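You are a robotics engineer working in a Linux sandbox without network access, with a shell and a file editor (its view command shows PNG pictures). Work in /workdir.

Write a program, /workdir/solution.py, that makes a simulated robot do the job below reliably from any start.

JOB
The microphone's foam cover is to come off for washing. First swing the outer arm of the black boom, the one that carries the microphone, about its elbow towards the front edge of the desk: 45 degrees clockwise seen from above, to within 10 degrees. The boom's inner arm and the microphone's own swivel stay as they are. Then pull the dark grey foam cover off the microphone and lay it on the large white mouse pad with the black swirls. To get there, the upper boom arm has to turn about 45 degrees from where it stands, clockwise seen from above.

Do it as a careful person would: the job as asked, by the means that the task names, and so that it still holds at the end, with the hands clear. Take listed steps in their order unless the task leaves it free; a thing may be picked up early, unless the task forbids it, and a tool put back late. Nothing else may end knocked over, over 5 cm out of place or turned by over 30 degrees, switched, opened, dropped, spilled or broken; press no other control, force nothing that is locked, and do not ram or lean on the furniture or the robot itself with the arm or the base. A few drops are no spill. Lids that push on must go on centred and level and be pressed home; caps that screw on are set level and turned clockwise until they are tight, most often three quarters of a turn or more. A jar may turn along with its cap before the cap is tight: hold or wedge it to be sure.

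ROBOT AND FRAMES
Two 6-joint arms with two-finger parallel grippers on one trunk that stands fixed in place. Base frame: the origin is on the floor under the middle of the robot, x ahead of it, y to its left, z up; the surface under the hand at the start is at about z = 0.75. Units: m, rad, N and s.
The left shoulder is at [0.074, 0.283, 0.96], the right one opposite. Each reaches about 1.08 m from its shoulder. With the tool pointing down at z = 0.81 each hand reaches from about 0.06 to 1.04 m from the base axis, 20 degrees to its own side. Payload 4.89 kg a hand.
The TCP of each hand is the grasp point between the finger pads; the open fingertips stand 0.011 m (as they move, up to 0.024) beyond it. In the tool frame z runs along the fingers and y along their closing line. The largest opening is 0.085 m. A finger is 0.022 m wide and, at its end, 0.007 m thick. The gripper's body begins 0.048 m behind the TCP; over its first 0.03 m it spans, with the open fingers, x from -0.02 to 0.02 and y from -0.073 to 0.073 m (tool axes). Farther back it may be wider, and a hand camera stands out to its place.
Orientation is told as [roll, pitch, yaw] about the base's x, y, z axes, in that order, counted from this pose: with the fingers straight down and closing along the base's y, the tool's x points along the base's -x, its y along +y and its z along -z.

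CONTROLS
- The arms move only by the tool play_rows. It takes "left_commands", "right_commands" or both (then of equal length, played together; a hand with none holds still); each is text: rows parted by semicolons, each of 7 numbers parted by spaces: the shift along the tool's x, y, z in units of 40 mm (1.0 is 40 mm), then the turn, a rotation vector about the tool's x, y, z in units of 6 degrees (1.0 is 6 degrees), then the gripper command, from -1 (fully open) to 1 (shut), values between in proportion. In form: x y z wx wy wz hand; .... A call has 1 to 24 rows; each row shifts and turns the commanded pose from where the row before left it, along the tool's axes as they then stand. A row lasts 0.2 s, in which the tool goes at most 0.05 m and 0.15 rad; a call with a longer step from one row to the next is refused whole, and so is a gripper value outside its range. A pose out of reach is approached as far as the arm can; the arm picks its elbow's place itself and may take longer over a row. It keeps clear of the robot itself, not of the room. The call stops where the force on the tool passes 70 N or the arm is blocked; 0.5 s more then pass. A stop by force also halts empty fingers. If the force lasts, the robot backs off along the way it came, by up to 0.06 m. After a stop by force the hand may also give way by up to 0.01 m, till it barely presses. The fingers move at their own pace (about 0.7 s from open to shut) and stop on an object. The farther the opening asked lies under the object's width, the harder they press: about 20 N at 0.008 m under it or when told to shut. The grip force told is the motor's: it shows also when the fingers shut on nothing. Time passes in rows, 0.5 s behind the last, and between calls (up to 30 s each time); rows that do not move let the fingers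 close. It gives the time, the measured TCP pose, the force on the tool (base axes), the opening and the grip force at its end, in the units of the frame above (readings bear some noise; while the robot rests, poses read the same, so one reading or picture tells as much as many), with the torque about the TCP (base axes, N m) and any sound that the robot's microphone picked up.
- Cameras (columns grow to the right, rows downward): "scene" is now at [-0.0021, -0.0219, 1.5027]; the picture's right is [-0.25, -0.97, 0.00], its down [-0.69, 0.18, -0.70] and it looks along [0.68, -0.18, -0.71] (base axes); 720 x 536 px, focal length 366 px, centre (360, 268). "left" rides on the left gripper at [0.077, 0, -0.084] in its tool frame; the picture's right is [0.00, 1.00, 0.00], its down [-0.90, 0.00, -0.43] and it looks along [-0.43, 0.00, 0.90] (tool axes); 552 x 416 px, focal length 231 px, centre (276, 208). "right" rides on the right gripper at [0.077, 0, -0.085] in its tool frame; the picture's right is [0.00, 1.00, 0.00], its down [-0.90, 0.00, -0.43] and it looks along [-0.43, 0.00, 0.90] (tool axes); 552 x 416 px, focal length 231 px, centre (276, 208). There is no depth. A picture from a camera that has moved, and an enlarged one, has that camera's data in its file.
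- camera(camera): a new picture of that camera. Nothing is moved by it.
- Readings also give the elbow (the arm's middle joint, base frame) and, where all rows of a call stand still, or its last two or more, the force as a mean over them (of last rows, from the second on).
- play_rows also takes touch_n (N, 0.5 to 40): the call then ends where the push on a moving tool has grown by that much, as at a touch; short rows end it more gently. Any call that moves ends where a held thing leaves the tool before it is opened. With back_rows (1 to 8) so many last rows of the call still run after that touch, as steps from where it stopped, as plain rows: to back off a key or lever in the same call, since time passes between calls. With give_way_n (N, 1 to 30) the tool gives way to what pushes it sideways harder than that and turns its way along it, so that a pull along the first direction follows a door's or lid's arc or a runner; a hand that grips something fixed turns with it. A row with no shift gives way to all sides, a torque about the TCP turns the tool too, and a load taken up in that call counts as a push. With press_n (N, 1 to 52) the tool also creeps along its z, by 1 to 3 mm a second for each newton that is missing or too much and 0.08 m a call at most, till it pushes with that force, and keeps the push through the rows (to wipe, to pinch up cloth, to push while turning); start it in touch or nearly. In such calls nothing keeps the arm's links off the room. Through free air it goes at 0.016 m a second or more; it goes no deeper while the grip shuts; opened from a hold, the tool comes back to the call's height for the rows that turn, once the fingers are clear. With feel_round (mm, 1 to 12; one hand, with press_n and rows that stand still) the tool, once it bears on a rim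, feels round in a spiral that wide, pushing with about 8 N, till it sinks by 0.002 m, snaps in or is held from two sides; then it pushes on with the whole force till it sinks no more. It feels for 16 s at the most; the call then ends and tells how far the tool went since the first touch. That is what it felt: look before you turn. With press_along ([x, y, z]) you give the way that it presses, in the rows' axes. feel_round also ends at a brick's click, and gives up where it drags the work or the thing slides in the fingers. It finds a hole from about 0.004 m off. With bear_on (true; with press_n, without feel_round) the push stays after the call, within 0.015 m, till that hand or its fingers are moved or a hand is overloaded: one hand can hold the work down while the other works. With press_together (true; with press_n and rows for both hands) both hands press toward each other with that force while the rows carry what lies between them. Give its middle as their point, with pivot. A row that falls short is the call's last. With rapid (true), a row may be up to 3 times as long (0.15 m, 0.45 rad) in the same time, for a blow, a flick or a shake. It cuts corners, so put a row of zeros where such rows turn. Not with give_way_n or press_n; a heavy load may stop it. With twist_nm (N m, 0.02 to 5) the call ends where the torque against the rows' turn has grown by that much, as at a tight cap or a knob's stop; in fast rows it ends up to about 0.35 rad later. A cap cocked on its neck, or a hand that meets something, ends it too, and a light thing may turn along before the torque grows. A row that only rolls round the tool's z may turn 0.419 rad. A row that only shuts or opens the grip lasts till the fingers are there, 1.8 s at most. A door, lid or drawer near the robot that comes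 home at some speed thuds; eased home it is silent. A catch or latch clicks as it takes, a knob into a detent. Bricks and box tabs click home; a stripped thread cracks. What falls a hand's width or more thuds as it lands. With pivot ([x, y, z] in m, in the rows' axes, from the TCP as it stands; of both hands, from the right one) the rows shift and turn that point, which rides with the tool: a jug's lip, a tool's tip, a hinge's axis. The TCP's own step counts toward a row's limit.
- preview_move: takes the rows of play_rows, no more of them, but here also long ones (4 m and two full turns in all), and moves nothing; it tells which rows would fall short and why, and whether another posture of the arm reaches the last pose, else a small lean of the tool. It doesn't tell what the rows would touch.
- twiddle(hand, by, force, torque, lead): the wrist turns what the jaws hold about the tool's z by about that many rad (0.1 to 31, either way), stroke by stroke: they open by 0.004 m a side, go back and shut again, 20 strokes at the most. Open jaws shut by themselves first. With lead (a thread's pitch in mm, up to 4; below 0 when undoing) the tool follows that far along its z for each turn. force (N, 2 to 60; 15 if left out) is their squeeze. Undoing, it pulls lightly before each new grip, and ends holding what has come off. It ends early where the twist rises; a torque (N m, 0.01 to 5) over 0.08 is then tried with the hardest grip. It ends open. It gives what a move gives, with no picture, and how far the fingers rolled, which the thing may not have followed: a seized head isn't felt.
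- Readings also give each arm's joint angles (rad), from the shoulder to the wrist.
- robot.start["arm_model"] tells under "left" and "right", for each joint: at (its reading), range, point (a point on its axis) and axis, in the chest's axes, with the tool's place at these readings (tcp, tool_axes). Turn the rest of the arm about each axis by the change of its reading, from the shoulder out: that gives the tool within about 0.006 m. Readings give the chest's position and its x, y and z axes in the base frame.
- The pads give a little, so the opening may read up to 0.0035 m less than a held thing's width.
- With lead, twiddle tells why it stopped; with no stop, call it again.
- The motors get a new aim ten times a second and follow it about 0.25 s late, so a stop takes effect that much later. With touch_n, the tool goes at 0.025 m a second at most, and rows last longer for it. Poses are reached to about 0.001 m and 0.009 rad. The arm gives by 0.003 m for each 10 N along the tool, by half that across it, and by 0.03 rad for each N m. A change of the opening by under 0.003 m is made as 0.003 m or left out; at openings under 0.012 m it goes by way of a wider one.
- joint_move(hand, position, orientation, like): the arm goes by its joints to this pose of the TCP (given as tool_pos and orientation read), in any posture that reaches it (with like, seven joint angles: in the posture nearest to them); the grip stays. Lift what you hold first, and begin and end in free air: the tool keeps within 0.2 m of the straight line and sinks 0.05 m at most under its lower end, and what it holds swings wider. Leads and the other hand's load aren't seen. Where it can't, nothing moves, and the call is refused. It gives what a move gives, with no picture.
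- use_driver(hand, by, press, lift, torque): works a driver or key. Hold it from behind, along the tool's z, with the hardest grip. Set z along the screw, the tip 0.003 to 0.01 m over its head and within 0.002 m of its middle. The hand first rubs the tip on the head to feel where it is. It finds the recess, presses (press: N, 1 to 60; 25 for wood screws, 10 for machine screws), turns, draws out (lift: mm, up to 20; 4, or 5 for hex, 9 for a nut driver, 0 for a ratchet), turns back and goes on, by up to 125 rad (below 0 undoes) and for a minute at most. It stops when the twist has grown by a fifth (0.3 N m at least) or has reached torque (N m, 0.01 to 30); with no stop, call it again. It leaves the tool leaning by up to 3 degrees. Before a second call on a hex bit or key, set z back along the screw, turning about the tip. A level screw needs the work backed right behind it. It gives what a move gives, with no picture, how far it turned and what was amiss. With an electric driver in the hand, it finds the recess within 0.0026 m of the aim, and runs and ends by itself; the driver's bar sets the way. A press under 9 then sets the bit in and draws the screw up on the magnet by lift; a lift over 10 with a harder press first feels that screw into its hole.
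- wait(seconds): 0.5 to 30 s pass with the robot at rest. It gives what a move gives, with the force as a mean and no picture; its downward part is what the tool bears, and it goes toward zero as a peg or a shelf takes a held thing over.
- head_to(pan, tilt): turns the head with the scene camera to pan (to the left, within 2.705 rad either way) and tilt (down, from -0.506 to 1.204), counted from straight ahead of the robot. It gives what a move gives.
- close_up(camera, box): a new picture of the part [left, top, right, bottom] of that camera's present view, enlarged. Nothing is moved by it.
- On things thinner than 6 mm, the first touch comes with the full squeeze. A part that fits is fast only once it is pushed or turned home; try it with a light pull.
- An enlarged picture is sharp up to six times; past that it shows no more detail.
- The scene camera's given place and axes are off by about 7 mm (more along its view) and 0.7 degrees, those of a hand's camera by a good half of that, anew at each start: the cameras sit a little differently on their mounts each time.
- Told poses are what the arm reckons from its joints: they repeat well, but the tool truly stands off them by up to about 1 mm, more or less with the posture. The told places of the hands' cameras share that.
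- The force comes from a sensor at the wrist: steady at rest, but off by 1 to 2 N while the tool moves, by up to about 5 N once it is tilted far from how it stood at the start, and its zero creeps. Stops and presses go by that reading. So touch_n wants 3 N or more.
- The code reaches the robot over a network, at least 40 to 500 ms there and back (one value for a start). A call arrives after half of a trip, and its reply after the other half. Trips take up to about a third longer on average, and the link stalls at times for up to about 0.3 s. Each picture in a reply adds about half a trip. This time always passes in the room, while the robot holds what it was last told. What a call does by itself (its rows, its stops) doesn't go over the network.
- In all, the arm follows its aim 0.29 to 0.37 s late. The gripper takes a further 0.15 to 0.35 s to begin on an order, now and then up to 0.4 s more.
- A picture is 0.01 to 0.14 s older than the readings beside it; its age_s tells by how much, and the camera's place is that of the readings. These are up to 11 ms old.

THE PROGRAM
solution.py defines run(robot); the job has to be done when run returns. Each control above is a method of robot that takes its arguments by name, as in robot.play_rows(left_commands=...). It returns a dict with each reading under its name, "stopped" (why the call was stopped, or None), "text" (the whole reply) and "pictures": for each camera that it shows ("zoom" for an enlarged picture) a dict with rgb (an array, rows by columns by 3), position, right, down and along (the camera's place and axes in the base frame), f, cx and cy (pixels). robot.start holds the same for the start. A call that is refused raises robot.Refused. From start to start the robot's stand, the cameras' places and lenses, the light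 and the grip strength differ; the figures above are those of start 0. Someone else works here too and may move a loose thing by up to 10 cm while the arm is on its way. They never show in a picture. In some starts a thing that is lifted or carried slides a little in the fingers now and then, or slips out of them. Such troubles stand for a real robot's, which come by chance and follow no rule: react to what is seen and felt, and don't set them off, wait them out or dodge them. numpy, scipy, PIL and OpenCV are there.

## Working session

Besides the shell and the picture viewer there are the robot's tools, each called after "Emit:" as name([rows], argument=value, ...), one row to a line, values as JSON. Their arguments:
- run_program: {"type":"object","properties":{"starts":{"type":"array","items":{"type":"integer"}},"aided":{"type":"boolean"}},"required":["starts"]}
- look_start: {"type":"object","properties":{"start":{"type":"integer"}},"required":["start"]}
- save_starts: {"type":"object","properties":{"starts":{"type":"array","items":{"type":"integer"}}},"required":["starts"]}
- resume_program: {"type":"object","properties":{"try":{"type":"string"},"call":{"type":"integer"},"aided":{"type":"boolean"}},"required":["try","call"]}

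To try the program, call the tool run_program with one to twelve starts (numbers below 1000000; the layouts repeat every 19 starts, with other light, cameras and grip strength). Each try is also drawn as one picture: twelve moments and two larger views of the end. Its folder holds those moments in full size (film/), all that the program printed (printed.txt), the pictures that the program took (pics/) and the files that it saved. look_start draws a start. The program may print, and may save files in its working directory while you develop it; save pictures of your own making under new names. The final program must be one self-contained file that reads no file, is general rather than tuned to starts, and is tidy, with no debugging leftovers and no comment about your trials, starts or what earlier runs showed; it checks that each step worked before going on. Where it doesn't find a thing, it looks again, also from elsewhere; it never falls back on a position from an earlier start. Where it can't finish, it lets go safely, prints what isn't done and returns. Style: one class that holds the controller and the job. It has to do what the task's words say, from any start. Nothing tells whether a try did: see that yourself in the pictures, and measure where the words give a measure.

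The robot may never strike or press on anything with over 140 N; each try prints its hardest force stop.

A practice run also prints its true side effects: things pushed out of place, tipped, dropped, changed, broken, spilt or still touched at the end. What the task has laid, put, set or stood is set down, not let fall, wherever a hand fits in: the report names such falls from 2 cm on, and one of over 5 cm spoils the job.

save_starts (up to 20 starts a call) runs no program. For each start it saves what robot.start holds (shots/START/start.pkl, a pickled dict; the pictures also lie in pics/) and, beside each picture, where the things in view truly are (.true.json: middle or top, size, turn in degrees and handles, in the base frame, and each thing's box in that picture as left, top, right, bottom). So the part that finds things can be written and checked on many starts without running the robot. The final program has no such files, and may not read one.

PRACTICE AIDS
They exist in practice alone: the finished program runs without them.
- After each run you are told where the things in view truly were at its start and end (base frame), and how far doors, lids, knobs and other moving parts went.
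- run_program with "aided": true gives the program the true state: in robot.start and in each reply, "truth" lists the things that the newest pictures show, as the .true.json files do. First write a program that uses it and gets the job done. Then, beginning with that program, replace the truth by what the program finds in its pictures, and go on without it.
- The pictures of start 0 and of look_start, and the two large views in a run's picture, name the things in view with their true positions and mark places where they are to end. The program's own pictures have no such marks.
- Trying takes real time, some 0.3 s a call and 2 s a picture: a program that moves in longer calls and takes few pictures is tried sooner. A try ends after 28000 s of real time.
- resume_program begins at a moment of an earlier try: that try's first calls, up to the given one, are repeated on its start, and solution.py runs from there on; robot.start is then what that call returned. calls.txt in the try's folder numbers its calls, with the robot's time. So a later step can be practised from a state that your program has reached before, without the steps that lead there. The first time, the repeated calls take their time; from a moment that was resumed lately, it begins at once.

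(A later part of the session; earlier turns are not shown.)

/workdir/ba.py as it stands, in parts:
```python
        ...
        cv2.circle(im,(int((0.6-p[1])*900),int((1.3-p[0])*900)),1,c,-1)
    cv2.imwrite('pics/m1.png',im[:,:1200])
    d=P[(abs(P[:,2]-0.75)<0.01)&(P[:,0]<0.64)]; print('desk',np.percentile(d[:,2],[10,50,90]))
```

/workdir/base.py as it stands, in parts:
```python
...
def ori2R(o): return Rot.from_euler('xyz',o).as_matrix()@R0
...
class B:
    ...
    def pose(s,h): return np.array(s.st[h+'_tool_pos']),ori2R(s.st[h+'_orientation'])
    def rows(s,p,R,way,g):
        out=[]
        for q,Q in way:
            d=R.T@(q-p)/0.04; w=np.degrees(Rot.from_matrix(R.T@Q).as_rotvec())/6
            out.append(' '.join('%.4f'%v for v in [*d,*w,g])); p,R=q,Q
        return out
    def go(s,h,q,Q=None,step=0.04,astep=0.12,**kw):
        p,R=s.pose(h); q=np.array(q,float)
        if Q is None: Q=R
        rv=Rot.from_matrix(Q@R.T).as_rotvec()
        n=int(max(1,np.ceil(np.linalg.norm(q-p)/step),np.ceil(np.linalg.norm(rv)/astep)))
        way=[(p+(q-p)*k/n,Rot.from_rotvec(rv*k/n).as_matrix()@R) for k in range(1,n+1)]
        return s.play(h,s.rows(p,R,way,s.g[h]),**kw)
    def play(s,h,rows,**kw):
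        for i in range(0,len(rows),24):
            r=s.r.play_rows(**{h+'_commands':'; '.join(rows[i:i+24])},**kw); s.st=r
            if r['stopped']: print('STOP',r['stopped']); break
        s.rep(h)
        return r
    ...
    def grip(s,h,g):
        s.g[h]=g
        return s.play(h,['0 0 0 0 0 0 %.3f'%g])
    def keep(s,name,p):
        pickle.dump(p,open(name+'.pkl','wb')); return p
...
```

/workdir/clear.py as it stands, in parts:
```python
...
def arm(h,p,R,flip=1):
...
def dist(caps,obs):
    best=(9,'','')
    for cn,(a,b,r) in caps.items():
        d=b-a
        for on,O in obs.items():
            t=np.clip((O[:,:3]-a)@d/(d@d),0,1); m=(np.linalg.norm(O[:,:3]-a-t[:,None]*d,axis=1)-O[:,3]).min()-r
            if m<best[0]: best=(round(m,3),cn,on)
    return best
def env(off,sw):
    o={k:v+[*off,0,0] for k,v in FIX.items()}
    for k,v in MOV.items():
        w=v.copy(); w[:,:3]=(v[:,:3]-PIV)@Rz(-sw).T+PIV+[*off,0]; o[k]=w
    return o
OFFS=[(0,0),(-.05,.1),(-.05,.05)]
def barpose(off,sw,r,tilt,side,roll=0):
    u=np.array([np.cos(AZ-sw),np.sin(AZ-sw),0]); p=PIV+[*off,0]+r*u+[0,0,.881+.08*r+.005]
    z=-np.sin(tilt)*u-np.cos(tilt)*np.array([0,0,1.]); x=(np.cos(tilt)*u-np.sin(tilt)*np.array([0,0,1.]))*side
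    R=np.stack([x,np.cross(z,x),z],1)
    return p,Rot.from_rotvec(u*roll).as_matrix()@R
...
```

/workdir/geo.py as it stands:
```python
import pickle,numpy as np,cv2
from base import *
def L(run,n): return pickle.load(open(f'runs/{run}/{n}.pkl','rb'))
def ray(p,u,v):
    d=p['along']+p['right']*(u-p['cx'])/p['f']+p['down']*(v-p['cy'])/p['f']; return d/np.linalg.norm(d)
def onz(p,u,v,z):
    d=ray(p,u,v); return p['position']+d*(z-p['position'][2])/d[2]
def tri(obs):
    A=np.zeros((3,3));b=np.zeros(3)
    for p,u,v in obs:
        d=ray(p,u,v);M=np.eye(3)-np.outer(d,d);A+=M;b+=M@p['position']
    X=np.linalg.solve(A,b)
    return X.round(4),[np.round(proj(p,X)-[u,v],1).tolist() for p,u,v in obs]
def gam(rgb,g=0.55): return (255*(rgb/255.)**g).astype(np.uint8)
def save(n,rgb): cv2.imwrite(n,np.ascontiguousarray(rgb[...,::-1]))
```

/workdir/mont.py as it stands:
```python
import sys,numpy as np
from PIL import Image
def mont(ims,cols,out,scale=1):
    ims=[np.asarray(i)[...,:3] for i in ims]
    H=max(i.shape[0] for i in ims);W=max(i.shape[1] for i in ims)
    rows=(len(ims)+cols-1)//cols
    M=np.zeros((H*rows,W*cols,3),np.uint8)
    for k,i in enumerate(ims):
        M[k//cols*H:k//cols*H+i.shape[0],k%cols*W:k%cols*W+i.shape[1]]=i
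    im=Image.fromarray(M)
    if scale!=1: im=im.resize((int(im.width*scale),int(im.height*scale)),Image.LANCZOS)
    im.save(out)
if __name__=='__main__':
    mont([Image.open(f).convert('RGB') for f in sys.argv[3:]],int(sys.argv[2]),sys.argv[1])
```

```bash
cd /workdir; cat > s2.py <<'E'
from clear import *
import itertools
out=[]
for h,flip,r,tilt,side,roll in itertools.product(['left'],[1],[.11,.125,.14,.155,.17],[10,15,20,25,30,35],[1,-1],[-20,-10,0,10,20]):
    per=[]
    for sw in [0,12,24,36,47]:
        worst=(9,)
        for off in OFFS:
            p,R=barpose(off,np.radians(sw),r,np.radians(tilt),side,np.radians(roll)); A=arm(h,p,R,flip)
            if A is None: worst=(-9,);break
            d=dist(A[0],env(off,np.radians(sw)))
            if d[0]<worst[0]: worst=d
        per.append(worst)
    out.append((min(p[0] for p in per),r,tilt,side,roll,per))
out.sort(key=lambda o:-o[0])
for o in out[:8]: print(o)
print()
for o in [o for o in out if o[4]==0][:8]: print(o)
print()
for o in [o for o in out if o[3]==1][:8]: print(o)
E
python3 s2.py | sed 's/np.float64//g; s/[()]//g'
```

```text
0.041, 0.14, 35, -1, 20, [0.043, 'w3', 'xlr', 0.043, 'w3', 'xlr', 0.043, 'w3', 'xlr', 0.043, 'w3', 'xlr', 0.041, 'cam', 'mixer']
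0.037, 0.125, 30, -1, 0, [0.05, 'fore', 'call', 0.05, 'w1', 'call', 0.054, 'w1', 'call', 0.051, 'cam', 'mixer', 0.037, 'w2', 'foam']
0.036, 0.11, 30, -1, -10, [0.036, 'cam', 'mixer', 0.041, 'fore', 'call', 0.044, 'fore', 'call', 0.046, 'cam', 'mixer', 0.038, 'w2', 'xlr']
0.035, 0.14, 25, -1, 0, [0.043, 'fore', 'call', 0.035, 'w1', 'call', 0.038, 'w1', 'call', 0.048, 'w1', 'call', 0.041, 'w2', 'foam']
0.035, 0.17, 30, -1, 20, [0.035, 'w3', 'xlr', 0.035, 'w3', 'xlr', 0.035, 'w3', 'xlr', 0.035, 'w3', 'xlr', 0.035, 'w3', 'xlr']
0.034, 0.155, 30, -1, 20, [0.043, 'w3', 'xlr', 0.043, 'w3', 'xlr', 0.043, 'w3', 'xlr', 0.043, 'w3', 'xlr', 0.034, 'w3', 'call']
0.034, 0.155, 35, -1, 20, [0.034, 'w3', 'xlr', 0.034, 'w3', 'xlr', 0.034, 'w3', 'xlr', 0.034, 'w3', 'xlr', 0.034, 'w3', 'xlr']
0.032, 0.11, 30, -1, -20, [0.032, 'cam', 'mixer', 0.043, 'cam', 'mixer', 0.049, 'fore', 'call', 0.042, 'w2', 'xlr', 0.035, 'w2', 'mic']

0.037, 0.125, 30, -1, 0, [0.05, 'fore', 'call', 0.05, 'w1', 'call', 0.054, 'w1', 'call', 0.051, 'cam', 'mixer', 0.037, 'w2', 'foam']
0.035, 0.14, 25, -1, 0, [0.043, 'fore', 'call', 0.035, 'w1', 'call', 0.038, 'w1', 'call', 0.048, 'w1', 'call', 0.041, 'w2', 'foam']
0.031, 0.125, 25, -1, 0, [0.033, 'fore', 'call', 0.031, 'fore', 'call', 0.034, 'w1', 'call', 0.041, 'cam', 'mixer', 0.033, 'cam', 'mixer']
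0.03, 0.11, 30, -1, 0, [0.04, 'fore', 'call', 0.041, 'fore', 'call', 0.042, 'cam', 'mixer', 0.037, 'cam', 'mixer', 0.03, 'cam', 'mixer']
0.028, 0.155, 25, -1, 0, [0.054, 'fore', 'call', 0.04, 'w1', 'call', 0.043, 'w1', 'call', 0.047, 'w2', 'foam', 0.028, 'w2', 'foam']
0.028, 0.17, 20, -1, 0, [0.048, 'fore', 'call', 0.028, 'w1', 'call', 0.03, 'w1', 'call', 0.042, 'w1', 'call', 0.036, 'w2', 'foam']
0.024, 0.14, 30, -1, 0, [0.057, 'w3', 'stem', 0.054, 'w1', 'call', 0.057, 'w3', 'stem', 0.043, 'w2', 'foam', 0.024, 'w2', 'foam']
0.023, 0.11, 25, 1, 0, [0.023, 'cam', 'stem', 0.023, 'fore', 'call', 0.023, 'cam', 'stem', 0.023, 'cam', 'stem', 0.023, 'cam', 'stem']

0.023, 0.11, 25, 1, -10, [0.023, 'cam', 'stem', 0.023, 'cam', 'stem', 0.023, 'cam', 'stem', 0.023, 'cam', 'stem', 0.023, 'cam', 'stem']
0.023, 0.11, 25, 1, 0, [0.023, 'cam', 'stem', 0.023, 'fore', 'call', 0.023, 'cam', 'stem', 0.023, 'cam', 'stem', 0.023, 'cam', 'stem']
0.019, 0.11, 25, 1, -20, [0.019, 'w1', 'deck', 0.023, 'cam', 'stem', 0.023, 'cam', 'stem', 0.023, 'cam', 'stem', 0.023, 'cam', 'stem']
0.018, 0.14, 20, 1, -20, [0.018, 'w1', 'deck', 0.022, 'cam', 'stem', 0.022, 'cam', 'stem', 0.022, 'cam', 'stem', 0.022, 'cam', 'stem']
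0.018, 0.14, 20, 1, 0, [0.022, 'cam', 'stem', 0.018, 'w1', 'call', 0.019, 'w1', 'call', 0.022, 'cam', 'stem', 0.022, 'cam', 'stem']
0.018, 0.155, 20, 1, -20, [0.018, 'cam', 'stem', 0.018, 'cam', 'stem', 0.018, 'cam', 'stem', 0.018, 'cam', 'stem', 0.018, 'cam', 'stem']
0.018, 0.155, 20, 1, -10, [0.019, 'cam', 'stem', 0.019, 'cam', 'stem', 0.018, 'w1', 'call', 0.019, 'cam', 'stem', 0.019, 'cam', 'stem']
0.017, 0.155, 20, 1, 0, [0.017, 'cam', 'xlr', 0.017, 'cam', 'xlr', 0.017, 'cam', 'xlr', 0.017, 'cam', 'xlr', 0.017, 'cam', 'xlr']
```

```bash
cd /workdir; cat > s3.py <<'E'
from clear import *
for r,tilt in [(0.135,27),(0.14,27),(0.13,29)]:
  print(r,tilt)
  for sw in [0,22,45,50]:
    row=[]
    for back in [0,.03,.06,.09,.12,.16,.2]:
        worst=(9,)
        for off in OFFS:
            p,R=barpose(off,np.radians(sw),r,np.radians(tilt),-1); p=p-back*R[:,2]; A=arm('left',p,R)
            d=dist(A[0],env(off,np.radians(sw)))
            if d[0]<worst[0]: worst=d
        row.append(worst)
    print(sw,row)
print('map of clearance at sw=0, offset from grip')
for dz in [.05,.09,.13,.2]:
  print('dz',dz)
  for dx in [0,-.05,-.1,-.15,-.2,-.3]:
    row=[]
    for dy in [.1,.05,0,-.05,-.1]:
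        worst=(9,)
        for off in OFFS:
            p,R=barpose(off,0,.135,np.radians(27),-1); p=p+[dx,dy,dz]; A=arm('left',p,R)
            d=dist(A[0],env(off,0))
            if d[0]<worst[0]: worst=d
        row.append('%6.3f %4s %5s'%worst)
    print('%5.2f'%dx,' | '.join(row))
print('map of clearance at sw=45, offset from grip')
for dz in [.05,.09,.13,.2]:
  print('dz',dz)
  for dx in [0,-.05,-.1,-.15,-.2,-.3]:
    row=[]
    for dy in [.1,.05,0,-.05,-.1]:
        worst=(9,)
        for off in OFFS:
            p,R=barpose(off,np.radians(45),.135,np.radians(27),-1); p=p+[dx,dy,dz]; A=arm('left',p,R)
            d=dist(A[0],env(off,np.radians(45)))
            if d[0]<worst[0]: worst=d
        row.append('%6.3f %4s %5s'%worst)
    print('%5.2f'%dx,' | '.join(row))
E
python3 s3.py | sed 's/np.float64//g; s/[()]//g'
```

```text
0.135 27
0 [0.047, 'fore', 'call', 0.049, 'w1', 'deck', 0.053, 'w1', 'deck', 0.059, 'w1', 'deck', 0.065, 'w1', 'deck', 0.072, 'w1', 'deck', 0.079, 'w1', 'deck']
22 [0.042, 'w1', 'call', 0.027, 'w1', 'call', 0.021, 'w1', 'call', 0.027, 'w1', 'call', 0.037, 'w1', 'call', 0.05, 'w1', 'call', 0.066, 'w1', 'call']
45 [0.04, 'w2', 'foam', 0.038, 'w2', 'foam', 0.043, 'w2', 'foam', 0.043, 'cam', 'deck', 0.037, 'cam', 'deck', 0.04, 'cam', 'deck', 0.032, 'body', 'call']
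50 [0.035, 'w3', 'call', 0.032, 'w2', 'foam', 0.035, 'w3', 'call', 0.035, 'w3', 'call', 0.027, 'cam', 'deck', 0.028, 'cam', 'deck', 0.017, 'body', 'call']
0.14 27
0 [0.05, 'fore', 'call', 0.053, 'w1', 'deck', 0.057, 'w1', 'deck', 0.063, 'w1', 'deck', 0.068, 'w1', 'deck', 0.076, 'w1', 'deck', 0.082, 'w1', 'deck']
22 [0.044, 'w1', 'call', 0.029, 'w1', 'call', 0.025, 'w1', 'call', 0.031, 'w1', 'call', 0.041, 'w1', 'call', 0.054, 'w1', 'call', 0.07, 'w1', 'call']
45 [0.036, 'w2', 'foam', 0.034, 'w2', 'foam', 0.04, 'w2', 'foam', 0.045, 'cam', 'deck', 0.041, 'cam', 'deck', 0.043, 'cam', 'deck', 0.036, 'body', 'call']
50 [0.031, 'w2', 'foam', 0.028, 'w2', 'foam', 0.034, 'w2', 'foam', 0.037, 'w3', 'call', 0.03, 'cam', 'deck', 0.031, 'cam', 'deck', 0.021, 'body', 'call']
0.13 29
0 [0.05, 'fore', 'call', 0.054, 'w1', 'deck', 0.058, 'w1', 'deck', 0.064, 'w1', 'deck', 0.071, 'w1', 'deck', 0.079, 'w1', 'deck', 0.087, 'w1', 'deck']
22 [0.049, 'w1', 'call', 0.034, 'w1', 'call', 0.027, 'w1', 'call', 0.031, 'w1', 'call', 0.042, 'w1', 'call', 0.056, 'w1', 'call', 0.071, 'w1', 'call']
45 [0.039, 'w2', 'foam', 0.033, 'w2', 'foam', 0.035, 'w2', 'foam', 0.045, 'cam', 'deck', 0.04, 'cam', 'deck', 0.043, 'cam', 'deck', 0.037, 'body', 'call']
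50 [0.033, 'w2', 'foam', 0.027, 'w2', 'foam', 0.03, 'w2', 'foam', 0.037, 'w3', 'call', 0.029, 'cam', 'deck', 0.031, 'cam', 'deck', 0.022, 'body', 'call']
map of clearance at sw=0, offset from grip
dz 0.05
 0.00 -0.033 fore  call | -0.002   w1  call |  0.032   w1  deck |  0.064   w1  deck |  0.065 body   xlr
-0.05 -0.014   w1  call | -0.003   w1  call |  0.036   w1  call |  0.066 body   xlr |  0.047 body   xlr
-0.10  0.027   w1  call |  0.032   w1  call |  0.053   w1  call |  0.052 body   xlr |  0.034 body   xlr
-0.15  0.060  cam  call |  0.073   w1  call |  0.066 body   xlr |  0.046 body   xlr |  0.026 body   xlr
-0.20  0.068  cam  call |  0.101  cam  call |  0.084 body   xlr |  0.066 body   xlr |  0.049 body   xlr
-0.30  0.137  cam  call |  0.158  cam  call |  0.156 body   xlr |  0.144 body   xlr |  0.119 body  foam
dz 0.09
 0.00 -0.043   w1  call | -0.013   w1 dials |  0.024   w1  deck |  0.055   w1  deck |  0.086   w1  deck
-0.05 -0.019   w1  call | -0.006   w1  call |  0.034   w1  call |  0.079   w1 dials |  0.083 body   xlr
-0.10  0.022  cam  deck |  0.029   w1  call |  0.051   w1  call |  0.088 body   xlr |  0.069 body   xlr
-0.15  0.031  cam  call |  0.072   w1  call |  0.082   w1  call |  0.082 body   xlr |  0.063 body   xlr
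-0.20  0.043  cam  call |  0.082  cam  call |  0.116 body   xlr |  0.097 body   xlr |  0.067 body  foam
-0.30  0.122  cam  call |  0.143  cam  call |  0.174  cam  call |  0.154 body  foam |  0.117 body  foam
dz 0.13
 0.00 -0.041   w1  call | -0.021   w1 dials |  0.017   w1  deck |  0.046   w1  deck |  0.076   w1  deck
-0.05 -0.022  cam  deck | -0.007   w1  call |  0.032   w1 dials |  0.070   w1 dials |  0.103   w1  deck
-0.10  0.001  cam  deck |  0.028   w1  call |  0.050   w1  call |  0.087   w1  call |  0.089   w3  foam
-0.15  0.016  cam  call |  0.064  cam  call |  0.080   w1  call |  0.106   w1  call |  0.078 body  foam
-0.20  0.027  cam  call |  0.070  cam  call |  0.117   w1  call |  0.124 body  foam |  0.077 body  foam
-0.30  0.114  cam  call |  0.136  cam  call |  0.168  cam  call |  0.160 body  foam |  0.124 body  foam
dz 0.2
 0.00 -0.039   w1 dials | -0.037   w1 dials |  0.003   w1  deck |  0.030   w1  deck |  0.057   w1  deck
-0.05 -0.020  cam  deck | -0.005   w1 dials |  0.016   w1 dials |  0.056   w1 dials |  0.086   w1  deck
-0.10 -0.012  cam  deck |  0.026  cam  deck |  0.046   w1 dials |  0.073   w1 dials |  0.111   w1 dials
-0.15  0.007  cam dials |  0.052  cam dials |  0.084   w1 dials |  0.101   w1 dials |  0.117 body  foam
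-0.20  0.024  cam  call |  0.068  cam  call |  0.115  cam dials |  0.135   w1 dials |  0.117 body  foam
-0.30  0.111  cam  call |  0.133  cam  call |  0.165  cam  call |  0.187 body  foam |  0.155 body  foam
map of clearance at sw=45, offset from grip
dz 0.05
 0.00 -0.044 body  puck | -0.003   w3  call |  0.028   w1  call |  0.027   w1  call |  0.031   w1  call
-0.05 -0.010 body  puck |  0.021 body  puck |  0.031   w2  foam |  0.014   w2  foam |  0.013   w2  foam
-0.10  0.024  cam  puck |  0.048   w2  foam |  0.021   w2  foam |  0.003   w2  foam |  0.002   w2  foam
-0.15  0.048  cam  call |  0.037 body   xlr |  0.030 body   xlr |  0.020   w2  foam |  0.016   w1  foam
-0.20  0.067 body   xlr |  0.033 body   xlr |  0.018 body   xlr | -0.015   w3  foam | -0.018   w3  foam
-0.30  0.079 body  foam |  0.032 body  foam | -0.011 body  foam | -0.025 body  foam | -0.023   w3  foam
dz 0.09
 0.00 -0.044   w3  call | -0.007   w3  call |  0.017   w1  call |  0.017   w1  call |  0.021   w1  call
-0.05 -0.015   w3  call |  0.007   w3  call |  0.037  cam  deck |  0.049   w2  foam |  0.049   w2  foam
-0.10  0.011  cam  call |  0.014  cam  call |  0.053  cam  call |  0.041   w2  foam |  0.041   w2  foam
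-0.15  0.012  cam  call |  0.026  cam  call |  0.060  cam  call |  0.044   w3  foam |  0.043   w3  foam
-0.20  0.050  cam  call |  0.059 body  foam |  0.031 body  foam |  0.003   w3  foam |  0.001   w3  foam
-0.30  0.077 body  foam |  0.028 body  foam | -0.018 body  foam | -0.030 body  foam | -0.023 body  foam
dz 0.13
 0.00 -0.045   w3  call | -0.014  cam  deck | -0.005  cam  deck |  0.014   w1  call |  0.020   w1  call
-0.05 -0.032   w3  call | -0.018  cam  deck |  0.021  cam  deck |  0.058   w1  call |  0.062   w1  call
-0.10 -0.014  brk  call | -0.002  cam  call |  0.046  cam  call |  0.081   w2  foam |  0.081   w2  foam
-0.15 -0.010  cam  call |  0.009  cam  call |  0.049  cam  call |  0.065   w3  foam |  0.064   w3  foam
-0.20  0.035  cam  call |  0.053  cam  call |  0.045 body  foam |  0.032   w3  foam |  0.031 body  foam
-0.30  0.086 body  foam |  0.042 body  foam |  0.007 body  foam |  0.001 body  foam |  0.004 body  foam
dz 0.2
 0.00 -0.041   w3  deck | -0.026 body  deck | -0.021  cam  deck |  0.016  cam  deck |  0.025   w1  call
-0.05 -0.042   w3  call | -0.027  cam  deck |  0.001 body  call |  0.045  cam  deck |  0.065   w1  call
-0.10 -0.010  brk  call | -0.013  cam dials |  0.027 body  call |  0.064 body  call |  0.107   w1  call
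-0.15 -0.015  cam  call |  0.005  cam  call |  0.047  cam  call |  0.095  cam  call |  0.114 body  foam
-0.20  0.032  cam  call |  0.050  cam  call |  0.076  cam  call |  0.088 body  foam |  0.084 body  foam
-0.30  0.123 body  foam |  0.091 body  foam |  0.071 body  foam |  0.068 body  foam |  0.070 body  foam
```

```bash
cd /workdir; cat >> base.py <<'E'
def Rz(a): return Rot.from_rotvec([0,0,a]).as_matrix()
def barpose(piv,az,r=0.135,tilt=np.radians(27)):
    u=np.array([np.cos(az),np.sin(az),0]); p=np.array([piv[0],piv[1],.881+.08*r+.003])+r*u
    z=-np.sin(tilt)*u-np.cos(tilt)*np.array([0,0,1.]); x=-(np.cos(tilt)*u-np.sin(tilt)*np.array([0,0,1.]))
    return p,np.stack([x,np.cross(z,x),z],1)
def truth(r,show=True):
    T={t['name']:t for t in (r['truth']['things'] if isinstance(r['truth'],dict) else r['truth'])}
    if show:
        for n,t in T.items():
            if 'key' not in n and 'dial' not in n: print('   ',{k:v for k,v in t.items() if k!='box'})
    return T
E
cat base.py > solution.py; cat >> solution.py <<'E'
def run(robot):
    b=B(robot)
    T=truth(robot.start); piv=np.array(T['upper boom arm']['pivot']); az=np.radians(-126)
    b.go('right',[0.35,-0.4,1.2])
    def look(h='left',zoom=False):
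        b.n+=1; r=robot.camera(camera=h); pic=r['pictures'][h]; pic['hand']=h; b.keep('v%02d'%b.n,pic); truth(r)
    p,R=barpose(piv,az)
    b.go('left',[0.42,0.25,1.15],ori2R([0,0,-1.0]))
    b.go('left',p+[-.3,0,.15],R); look()
    b.go('left',p+[-.15,-.04,.12],R); look()
    b.go('left',p-0.14*R[:,2],R); look()
    b.go('left',p-0.07*R[:,2],R); look()
    b.go('left',p,R,step=0.015,touch_n=8); look(); look('scene')
    b.grip('left',1); look()
    p0,Q=b.pose('left')
    for k in range(9):
        way=[]
        for j in range(1,4):
            a=-np.radians(5*k+5*j/3); way.append((piv+Rz(a)@(p-piv),Rz(a)@R))
        q,Q=(piv+Rz(-np.radians(5*k))@(p-piv),Rz(-np.radians(5*k))@R)
        b.play('left',b.rows(q,Q,way,1)); 
        print('want',way[-1][0].round(4))
        if k in(0,4,8): look()
    look('scene')
    b.grip('left',-1); look()
    p,R=barpose(piv,az-np.radians(45))
    b.go('left',p-0.09*R[:,2],R); look()
    b.go('left',p+[-.08,-.05,.13],R); look()
    b.go('left',p+[-.18,-.05,.21],R); look()
    b.go('left',p+[-.32,0,.27],R); look()
    b.go('left',[0.35,0.5,1.25],R); look(); look('scene')
E
```

```text
(no output)
```

Emit:
run_program(starts=[0], aided=true)

```text
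start 0: the program ran to its end; ended at 51 s after 41 calls; force stops 0; side effects: none; picture: runs/004_start0/film.png
truly, at the start (base frame, m): upper boom arm middle [0.771, 0.102, 0.902], turned to 0.0 degrees (shut 0.0, open 60.0); foam windscreen middle [0.66, -0.126, 1.011], turned -88.0 degrees; mouse pad surface top [0.76, -0.459, 0.754], turned -90.0 degrees; share call key middle [0.634, 0.35, 1.174], slid to -0.0 (shut 0.0, open 0.002); leave call key middle [0.642, 0.326, 1.219], slid to -0.0 (shut 0.0, open 0.002); hand call key middle [0.643, 0.325, 1.194], slid to -0.0 (shut 0.0, open 0.002); next call key middle [0.643, 0.325, 1.175], slid to -0.0 (shut 0.0, open 0.002); script speed dial middle [0.688, 0.305, 1.245], turned to 200.0 degrees (shut 0.0, open 270.0); stream volume dial middle [0.693, 0.311, 1.214], turned to 200.0 degrees (shut 0.0, open 270.0); fill light dial middle [0.683, 0.299, 1.276], turned to 200.0 degrees (shut 0.0, open 270.0); alert volume dial middle [0.698, 0.317, 1.183], turned to 200.0 degrees (shut 0.0, open 270.0); key light dial middle [0.678, 0.293, 1.307], turned to 200.0 degrees (shut 0.0, open 270.0); cam on deck key middle [0.749, 0.272, 1.229], slid to -0.0 (shut 0.0, open 0.002); key light deck key middle [0.745, 0.267, 1.253], slid to -0.0 (shut 0.0, open 0.002); alert deck key middle [0.752, 0.276, 1.206], slid to -0.0 (shut 0.0, open 0.002); guest deck key middle [0.741, 0.263, 1.277], slid to -0.0 (shut 0.0, open 0.002)
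truly, at the end (base frame, m): upper boom arm middle [0.694, 0.225, 0.902], turned to 44.7 degrees (shut 0.0, open 60.0); foam windscreen middle [0.455, 0.141, 1.011], turned -133.0 degrees; mouse pad surface top [0.76, -0.459, 0.754], turned -90.0 degrees; mute call key middle [0.633, 0.351, 1.193], slid to -0.0 (shut 0.0, open 0.002); share call key middle [0.634, 0.35, 1.174], slid to -0.0 (shut 0.0, open 0.002); join call key middle [0.633, 0.351, 1.218], slid to -0.0 (shut 0.0, open 0.002); hand call key middle [0.643, 0.325, 1.194], slid to -0.0 (shut 0.0, open 0.002); next call key middle [0.643, 0.325, 1.175], slid to -0.0 (shut 0.0, open 0.002); leave call key middle [0.642, 0.326, 1.219], slid to -0.0 (shut 0.0, open 0.002); script speed dial middle [0.688, 0.305, 1.245], turned to 200.0 degrees (shut 0.0, open 270.0); stream volume dial middle [0.693, 0.311, 1.214], turned to 200.0 degrees (shut 0.0, open 270.0); fill light dial middle [0.683, 0.299, 1.276], turned to 200.0 degrees (shut 0.0, open 270.0); alert volume dial middle [0.698, 0.317, 1.183], turned to 200.0 degrees (shut 0.0, open 270.0); key light dial middle [0.678, 0.293, 1.307], turned to 200.0 degrees (shut 0.0, open 270.0); microphone middle [0.477, 0.126, 0.953], turned to -0.1 degrees (shut 0.0, open -45.0); cam on deck key middle [0.749, 0.272, 1.229], slid to -0.0 (shut 0.0, open 0.002)
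truly, parts that move: upper boom arm turns from 0 (shut) to 60 (open) degrees: 0 at the start, 0 to 44.7 on the way, 44.7 at the end; share call key slides from 0 (shut) to 2 (open) mm: -0 at the start, -0 to -0 on the way, -0 at the end; leave call key slides from 0 (shut) to 2 (open) mm: -0 at the start, -0 to -0 on the way, -0 at the end; hand call key slides from 0 (shut) to 2 (open) mm: -0 at the start, -0 to -0 on the way, -0 at the end; next call key slides from 0 (shut) to 2 (open) mm: -0 at the start, -0 to -0 on the way, -0 at the end; script speed dial turns from 0 (shut) to 270 (open) degrees: 200 at the start, 200 to 200 on the way, 200 at the end; stream volume dial turns from 0 (shut) to 270 (open) degrees: 200 at the start, 200 to 200 on the way, 200 at the end; fill light dial turns from 0 (shut) to 270 (open) degrees: 200 at the start, 200 to 200 on the way, 200 at the end
, 0.114, 0.91]], 'moves': 'turns', 'axis': [-0.65, 0.64, -0.42], 'pivot': [0.48, 0.124, 0.946], 'now': -0.1, 'shut_open': [0.0, -45.0]}
t 48.1 left [0.4274, 0.2355, 1.1653] [0.0, 0.476, -2.983] F [0.9, -0.1, -0.6] T [0.0, 0.12, 0.02] w 0.0852 0.0 J [0.243, -0.445, 0.0, 2.032, 2.028, 1.751, -2.78]
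    {'name': 'upper boom arm', 'centre': [0.694, 0.225, 0.902], 'handles': [[0.77, 0.239, 0.89]], 'moves': 'turns', 'axis': [0.0, 0.0, -1.0], 'pivot': [0.881, 0.257, 0.881], 'now': 44.7, 'shut_open': [0.0, 60.0]}
    {'name': 'foam windscreen', 'centre': [0.455, 0.141, 1.011], 'size': [0.061, 0.058, 0.11], 'yaw': -133.0, 'tilt': 25, 'foot_top_z': [0.947, 1.075]}
    {'name': 'mouse pad surface', 'top': [0.76, -0.459, 0.754], 'size': [0.49, 0.42], 'yaw': -90.0}
    {'name': 'microphone', 'centre': [0.477, 0.126, 0.953], 'handles': [[0.494, 0.114, 0.91]], 'moves': 'turns', 'axis': [-0.65, 0.64, -0.42], 'pivot': [0.48, 0.124, 0.946], 'now': -0.1, 'shut_open': [0.0, -45.0]}
t 50.1 left [0.4022, 0.321, 1.1938] [-0.009, 0.471, -2.983] F [1.0, -0.3, -0.6] T [0.0, 0.11, 0.03] w 0.0852 0.2 J [-0.066, -0.632, 0.0, 2.046, 1.883, 1.621, -3.06]
    {'name': 'upper boom arm', 'centre': [0.694, 0.225, 0.902], 'handles': [[0.77, 0.239, 0.89]], 'moves': 'turns', 'axis': [0.0, 0.0, -1.0], 'pivot': [0.881, 0.257, 0.881], 'now': 44.7, 'shut_open': [0.0, 60.0]}
    {'name': 'foam windscreen', 'centre': [0.455, 0.141, 1.011], 'size': [0.061, 0.058, 0.11], 'yaw': -133.0, 'tilt': 25, 'foot_top_z': [0.947, 1.075]}
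    {'name': 'mouse pad surface', 'top': [0.76, -0.459, 0.754], 'size': [0.49, 0.42], 'yaw': -90.0}
    {'name': 'microphone', 'centre': [0.477, 0.126, 0.953], 'handles': [[0.494, 0.114, 0.91]], 'moves': 'turns', 'axis': [-0.65, 0.64, -0.42], 'pivot': [0.48, 0.124, 0.946], 'now': -0.1, 'shut_open': [0.0, -45.0]}
    {'name': 'upper boom arm', 'centre': [0.694, 0.225, 0.902], 'handles': [[0.77, 0.239, 0.89]], 'moves': 'turns', 'axis': [0.0, 0.0, -1.0], 'pivot': [0.881, 0.257, 0.881], 'now': 44.7, 'shut_open': [0.0, 60.0]}
    {'name': 'foam windscreen', 'centre': [0.455, 0.141, 1.011], 'size': [0.061, 0.058, 0.11], 'yaw': -133.0, 'tilt': 25, 'foot_top_z': [0.947, 1.075]}
    {'name': 'mouse pad surface', 'top': [0.76, -0.459, 0.754], 'size': [0.49, 0.42], 'yaw': -90.0}
    {'name': 'microphone', 'centre': [0.477, 0.126, 0.953], 'handles': [[0.494, 0.114, 0.91]], 'moves': 'turns', 'axis': [-0.65, 0.64, -0.42], 'pivot': [0.48, 0.124, 0.946], 'now': -0.1, 'shut_open': [0.0, -45.0]}
```

```bash
cd /workdir; grep -v "^    {" runs/004_start0/printed.txt | cut -c1-170; grep -o "'name': '[a-z ]*'" runs/004_start0/printed.txt | sort | uniq -c; grep -i "lower\|inner" runs/004_start0/printed.txt | uniq; grep "'microphone'" runs/004_start0/printed.txt | uniq;  grep "'upper" runs/004_start0/printed.txt | uniq | grep -o "pivot.*"
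python3 - <<'E'
from geo import *
from mont import mont
R='004_start0'
def lab(n):
    im=gam(L(R,n)['rgb'],0.7).copy(); im=cv2.resize(im,(552,416),interpolation=cv2.INTER_AREA); cv2.putText(im,n,(5,20),0,0.7,(255,0,0),2); return im
mont([lab('v%02d'%i) for i in [1,2,3,4,5,6,7,11,13,14,15,18]],3,'pics/m1.png',0.9)
E
```

```text
t 2.6 right [0.3492, -0.3991, 1.1997] [0.005, 0.0, 0.0] F [0.2, 0.1, 0.0] T [-0.01, 0.06, 0.0] w 0.0852 0.1 J [-0.414, -0.538, 0.0, 1.806, 1.267, 1.566, -0.414]
t 5.4 left [0.4202, 0.2497, 1.1497] [0.0, 0.004, -1.0] F [0.5, 0.1, -0.1] T [-0.01, 0.07, 0.0] w 0.0852 0.0 J [0.099, -0.276, 0.0, 1.787, 1.51, 1.573, -0.899]
t 8.6 left [0.5018, 0.1476, 1.0455] [0.0, 0.471, -2.198] F [0.5, 0.5, -0.2] T [-0.1, 0.07, 0.0] w 0.0852 0.0 J [0.504, 0.082, 0.0, 1.824, 1.967, 2.039, -1.707]
t 10.8 left [0.6514, 0.1077, 1.015] [-0.002, 0.471, -2.198] F [0.2, 0.6, -0.1] T [-0.11, 0.01, -0.02] w 0.0852 0.1 J [0.447, 0.431, 0.0, 1.463, 1.981, 2.033, -1.77]
t 12.8 left [0.7647, 0.0961, 1.0204] [0.003, 0.473, -2.201] F [0.7, 0.2, -0.2] T [-0.07, 0.1, 0.0] w 0.0852 0.1 J [0.396, 0.668, 0.0, 1.08, 1.873, 2.028, -1.834]
t 14.5 left [0.7827, 0.1217, 0.9573] [0.007, 0.464, -2.199] F [0.6, 0.4, 0.3] T [-0.12, 0.1, 0.0] w 0.0852 0.1 J [0.353, 0.716, 0.0, 1.171, 2.028, 2.014, -1.88]
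t 18.7 left [0.802, 0.1484, 0.8943] [0.0, 0.472, -2.194] F [0.9, 0.4, 0.2] T [-0.1, 0.14, 0.02] w 0.0852 0.0 J [0.314, 0.789, 0.0, 1.215, 2.159, 2.018, -1.915]
t 21.6 left [0.802, 0.1479, 0.8946] [0.0, 0.472, -2.195] F [1.4, -0.8, 0.2] T [-0.2, -0.12, -0.21] w 0.026 19.7 J [0.314, 0.789, 0.0, 1.216, 2.161, 2.018, -1.918]
t 23.5 left [0.7927, 0.155, 0.8944] [0.0, 0.473, -2.286] F [3.1, -2.4, -0.4] T [-0.09, 0.25, -0.06] w 0.026 19.6 J [0.305, 0.747, 0.0, 1.306, 2.257, 2.002, -2.026]
want [0.7924 0.1551 0.8948]
t 25.5 left [0.7845, 0.1627, 0.8945] [0.002, 0.475, -2.372] F [2.6, -2.4, -0.3] T [0.03, 0.16, 0.03] w 0.026 20.0 J [0.291, 0.71, 0.0, 1.386, 2.344, 1.981, -2.131]
want [0.7839 0.1632 0.8948]
t 27.1 left [0.7766, 0.1719, 0.8946] [0.0, 0.471, -2.461] F [1.5, -2.6, -0.1] T [-0.07, 0.17, -0.09] w 0.026 19.4 J [0.276, 0.677, 0.0, 1.457, 2.421, 1.951, -2.241]
want [0.7761 0.172  0.8948]
t 28.7 left [0.7697, 0.1809, 0.8946] [0.0, 0.471, -2.546] F [1.7, -2.7, -0.4] T [0.0, 0.07, -0.05] w 0.026 20.0 J [0.257, 0.646, 0.0, 1.524, 2.494, 1.92, -2.347]
want [0.7691 0.1815 0.8948]
t 30.2 left [0.7641, 0.1909, 0.8945] [0.001, 0.471, -2.63] F [1.7, -2.4, -0.3] T [0.03, 0.09, -0.01] w 0.026 19.6 J [0.234, 0.62, 0.0, 1.581, 2.56, 1.883, -2.452]
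want [0.7629 0.1916 0.8948]
t 32.2 left [0.7584, 0.2017, 0.8947] [0.002, 0.473, -2.719] F [2.8, -2.7, -0.8] T [-0.05, 0.14, -0.08] w 0.026 19.5 J [0.208, 0.593, 0.0, 1.639, 2.623, 1.841, -2.564]
want [0.7577 0.2021 0.8948]
t 33.8 left [0.7541, 0.2124, 0.8945] [0.002, 0.473, -2.805] F [1.7, -2.0, -0.5] T [-0.16, 0.12, -0.07] w 0.026 19.2 J [0.18, 0.571, 0.0, 1.686, 2.676, 1.796, -2.674]
want [0.7534 0.213  0.8948]
t 35.3 left [0.7508, 0.224, 0.8946] [0.002, 0.473, -2.894] F [-0.4, -3.4, -1.8] T [0.02, 0.14, -0.02] w 0.026 19.7 J [0.148, 0.55, 0.0, 1.728, 2.719, 1.745, -2.784]
want [0.75   0.2243 0.8948]
t 36.9 left [0.7486, 0.2348, 0.8947] [0.002, 0.471, -2.978] F [-1.3, -2.9, -1.2] T [-0.08, 0.12, 0.06] w 0.026 19.9 J [0.117, 0.534, 0.0, 1.761, 2.751, 1.695, -2.89]
want [0.7477 0.2359 0.8948]
t 39.7 left [0.7487, 0.2359, 0.8962] [-0.002, 0.475, -2.979] F [1.0, 0.2, -0.3] T [-0.05, 0.15, 0.01] w 0.0852 0.1 J [0.117, 0.531, 0.0, 1.763, 2.752, 1.698, -2.894]
t 41.7 left [0.7075, 0.2296, 0.9748] [-0.005, 0.471, -2.99] F [0.9, 0.4, -0.5] T [-0.07, 0.14, 0.01] w 0.0852 0.0 J [0.134, 0.344, 0.0, 1.803, 2.601, 1.703, -2.885]
t 43.5 left [0.6672, 0.1864, 1.0249] [0.003, 0.468, -2.986] F [1.1, 0.2, -0.2] T [-0.06, 0.19, 0.01] w 0.0852 0.1 J [0.222, 0.239, 0.0, 1.794, 2.473, 1.735, -2.803]
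t 45.7 left [0.568, 0.1855, 1.1043] [0.005, 0.47, -2.978] F [0.7, 0.2, -0.1] T [-0.06, 0.13, -0.01] w 0.0852 0.2 J [0.274, -0.037, 0.0, 1.883, 2.279, 1.759, -2.747]
t 48.1 left [0.4274, 0.2355, 1.1653] [0.0, 0.476, -2.983] F [0.9, -0.1, -0.6] T [0.0, 0.12, 0.02] w 0.0852 0.0 J [0.243, -0.445, 0.0, 2.032, 2.028, 1.751, -2.78]
t 50.1 left [0.4022, 0.321, 1.1938] [-0.009, 0.471, -2.983] F [1.0, -0.3, -0.6] T [0.0, 0.11, 0.03] w 0.0852 0.2 J [-0.066, -0.632, 0.0, 2.046, 1.883, 1.621, -3.06]
      5 'name': 'bell sound pad'
      5 'name': 'cheer sound pad'
      5 'name': 'drum sound pad'
      2 'name': 'effects fader'
     19 'name': 'foam windscreen'
      2 'name': 'gain knob'
      2 'name': 'game fader'
      1 'name': 'guest fader'
      2 'name': 'guest knob'
      2 'name': 'headphone knob'
      2 'name': 'horn sound pad'
      4 'name': 'intro sound pad'
      3 'name': 'lower boom arm'
      6 'name': 'microphone'
     19 'name': 'mouse pad surface'
      2 'name': 'music fader'
      4 'name': 'outro sound pad'
      3 'name': 'room knob'
     19 'name': 'upper boom arm'
    {'name': 'lower boom arm', 'centre': [0.776, 0.354, 0.839], 'handles': [[0.783, 0.348, 0.839]], 'moves': 'turns', 'axis': [0.0, 0.0, -1.0], 'pivot': [0.685, 0.438, 0.839], 'now': -0.0, 'shut_open': [0.0, 50.0]}
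    {'name': 'microphone', 'centre': [0.687, -0.121, 0.953], 'handles': [[0.707, -0.117, 0.91]], 'moves': 'turns', 'axis': [-0.91, 0.0, -0.42], 'pivot': [0.69, -0.12, 0.946], 'now': -0.0, 'shut_open': [0.0, -45.0]}
    {'name': 'microphone', 'centre': [0.477, 0.126, 0.953], 'handles': [[0.494, 0.114, 0.91]], 'moves': 'turns', 'axis': [-0.65, 0.64, -0.42], 'pivot': [0.48, 0.124, 0.946], 'now': -0.1, 'shut_open': [0.0, -45.0]}
pivot': [0.881, 0.257, 0.881], 'now': 0.0, 'shut_open': [0.0, 60.0]}
pivot': [0.881, 0.257, 0.881], 'now': 0.2, 'shut_open': [0.0, 60.0]}
pivot': [0.881, 0.257, 0.881], 'now': 5.2, 'shut_open': [0.0, 60.0]}
pivot': [0.881, 0.257, 0.881], 'now': 24.8, 'shut_open': [0.0, 60.0]}
pivot': [0.881, 0.257, 0.881], 'now': 44.6, 'shut_open': [0.0, 60.0]}
pivot': [0.881, 0.257, 0.881], 'now': 44.7, 'shut_open': [0.0, 60.0]}
```

View /workdir/pics/m1.png

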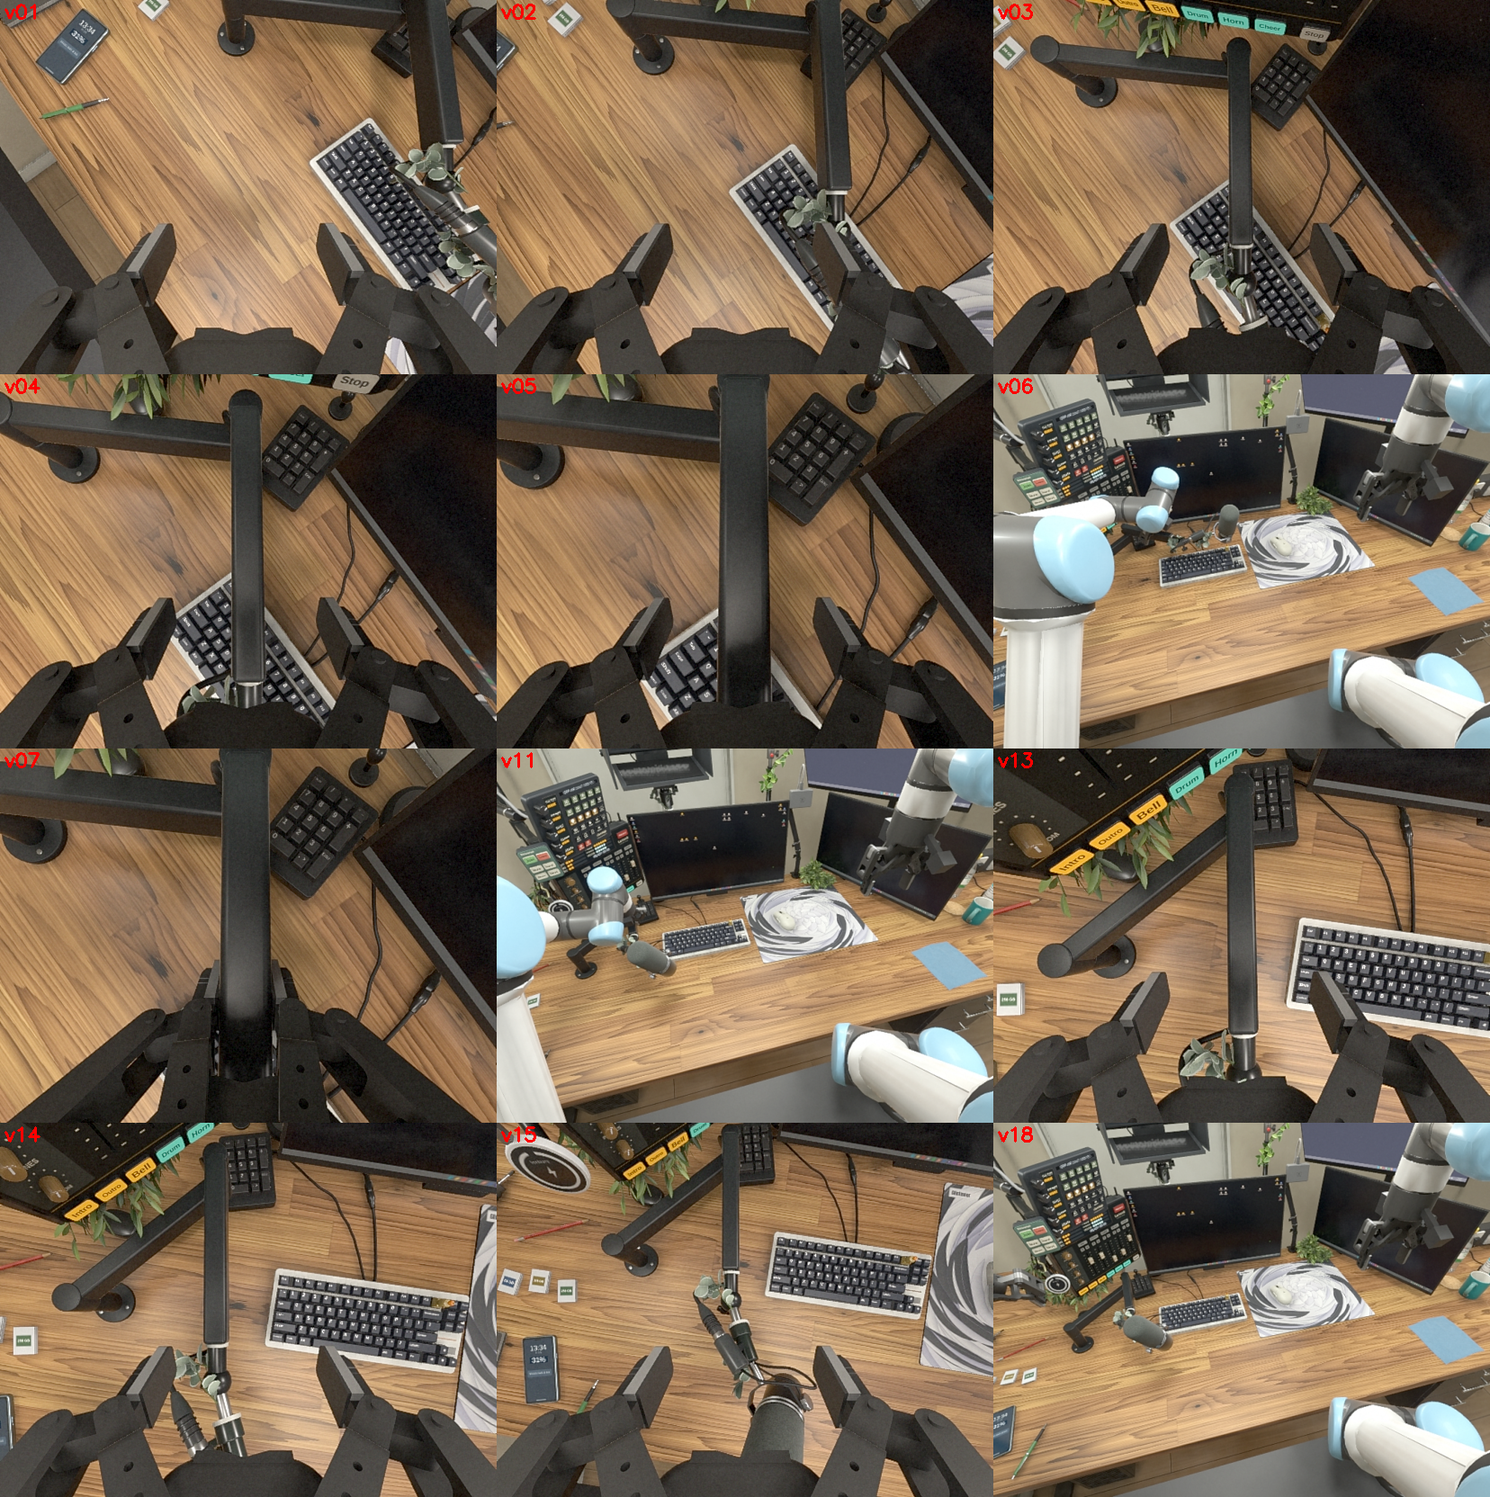

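```bash
cd /workdir; cat >> base.py <<'E'
def short(r):
    T=truth(r,False); o=''
    for n in ['upper boom arm','lower boom arm','microphone']:
        if n in T: o+=' %s %s'%(n[:5],T[n]['now'])
    f=T.get('foam windscreen')
    if f: o+=' foam %s tilt %s yaw %s'%(f['centre'],f.get('tilt'),f.get('yaw'))
    print('      ',o); return T
def sidepose(a,az):
    h=np.array([np.cos(az),np.sin(az),0.]); h[2]=-(h@a)/a[2]; h/=np.linalg.norm(h)
    return np.stack([a,np.cross(h,a),h],1)
E
cat base.py > solution.py; cat >> solution.py <<'E'
def run(robot):
    b=B(robot)
    def look(h='right',zoom=False):
        b.n+=1; r=robot.camera(camera=h); pic=r['pictures'][h]; pic['hand']=h; b.keep('v%02d'%b.n,pic); return short(r)
    b.go('left',[0.36,0.4,1.25],ori2R([0,0,-1.5]))
    b.go('left',[0.3,0.55,1.2],ori2R([0,0,-1.0]))
    T=look('scene'); c=np.array(T['foam windscreen']['centre'])
    a=Rz(np.radians(-44.7))@np.array([-.42,-.075,.904]); a/=np.linalg.norm(a)
    R=sidepose(a,np.radians(75))
    b.go('right',[0.42,-0.25,1.15],ori2R([0,0,-0.8]))
    b.go('right',[0.42,-0.15,1.15],Rot.from_rotvec(np.array([np.sin(1.3),-np.cos(1.3),0])*0.5).as_matrix()@ori2R([0,0,-1.6])); look()
    b.go('right',c-0.2*R[:,2]+[0,0,0.05],R); look()
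    b.go('right',c-0.1*R[:,2],R); look()
    b.go('right',c,R,step=0.015,touch_n=8); look()
    b.grip('right',1); look(); look('scene')
    for k in range(14):
        b.play('right',['0.125 0 0 0 0 0 1']*2); look()
    look('scene')
E
```

```text
(no output)
```

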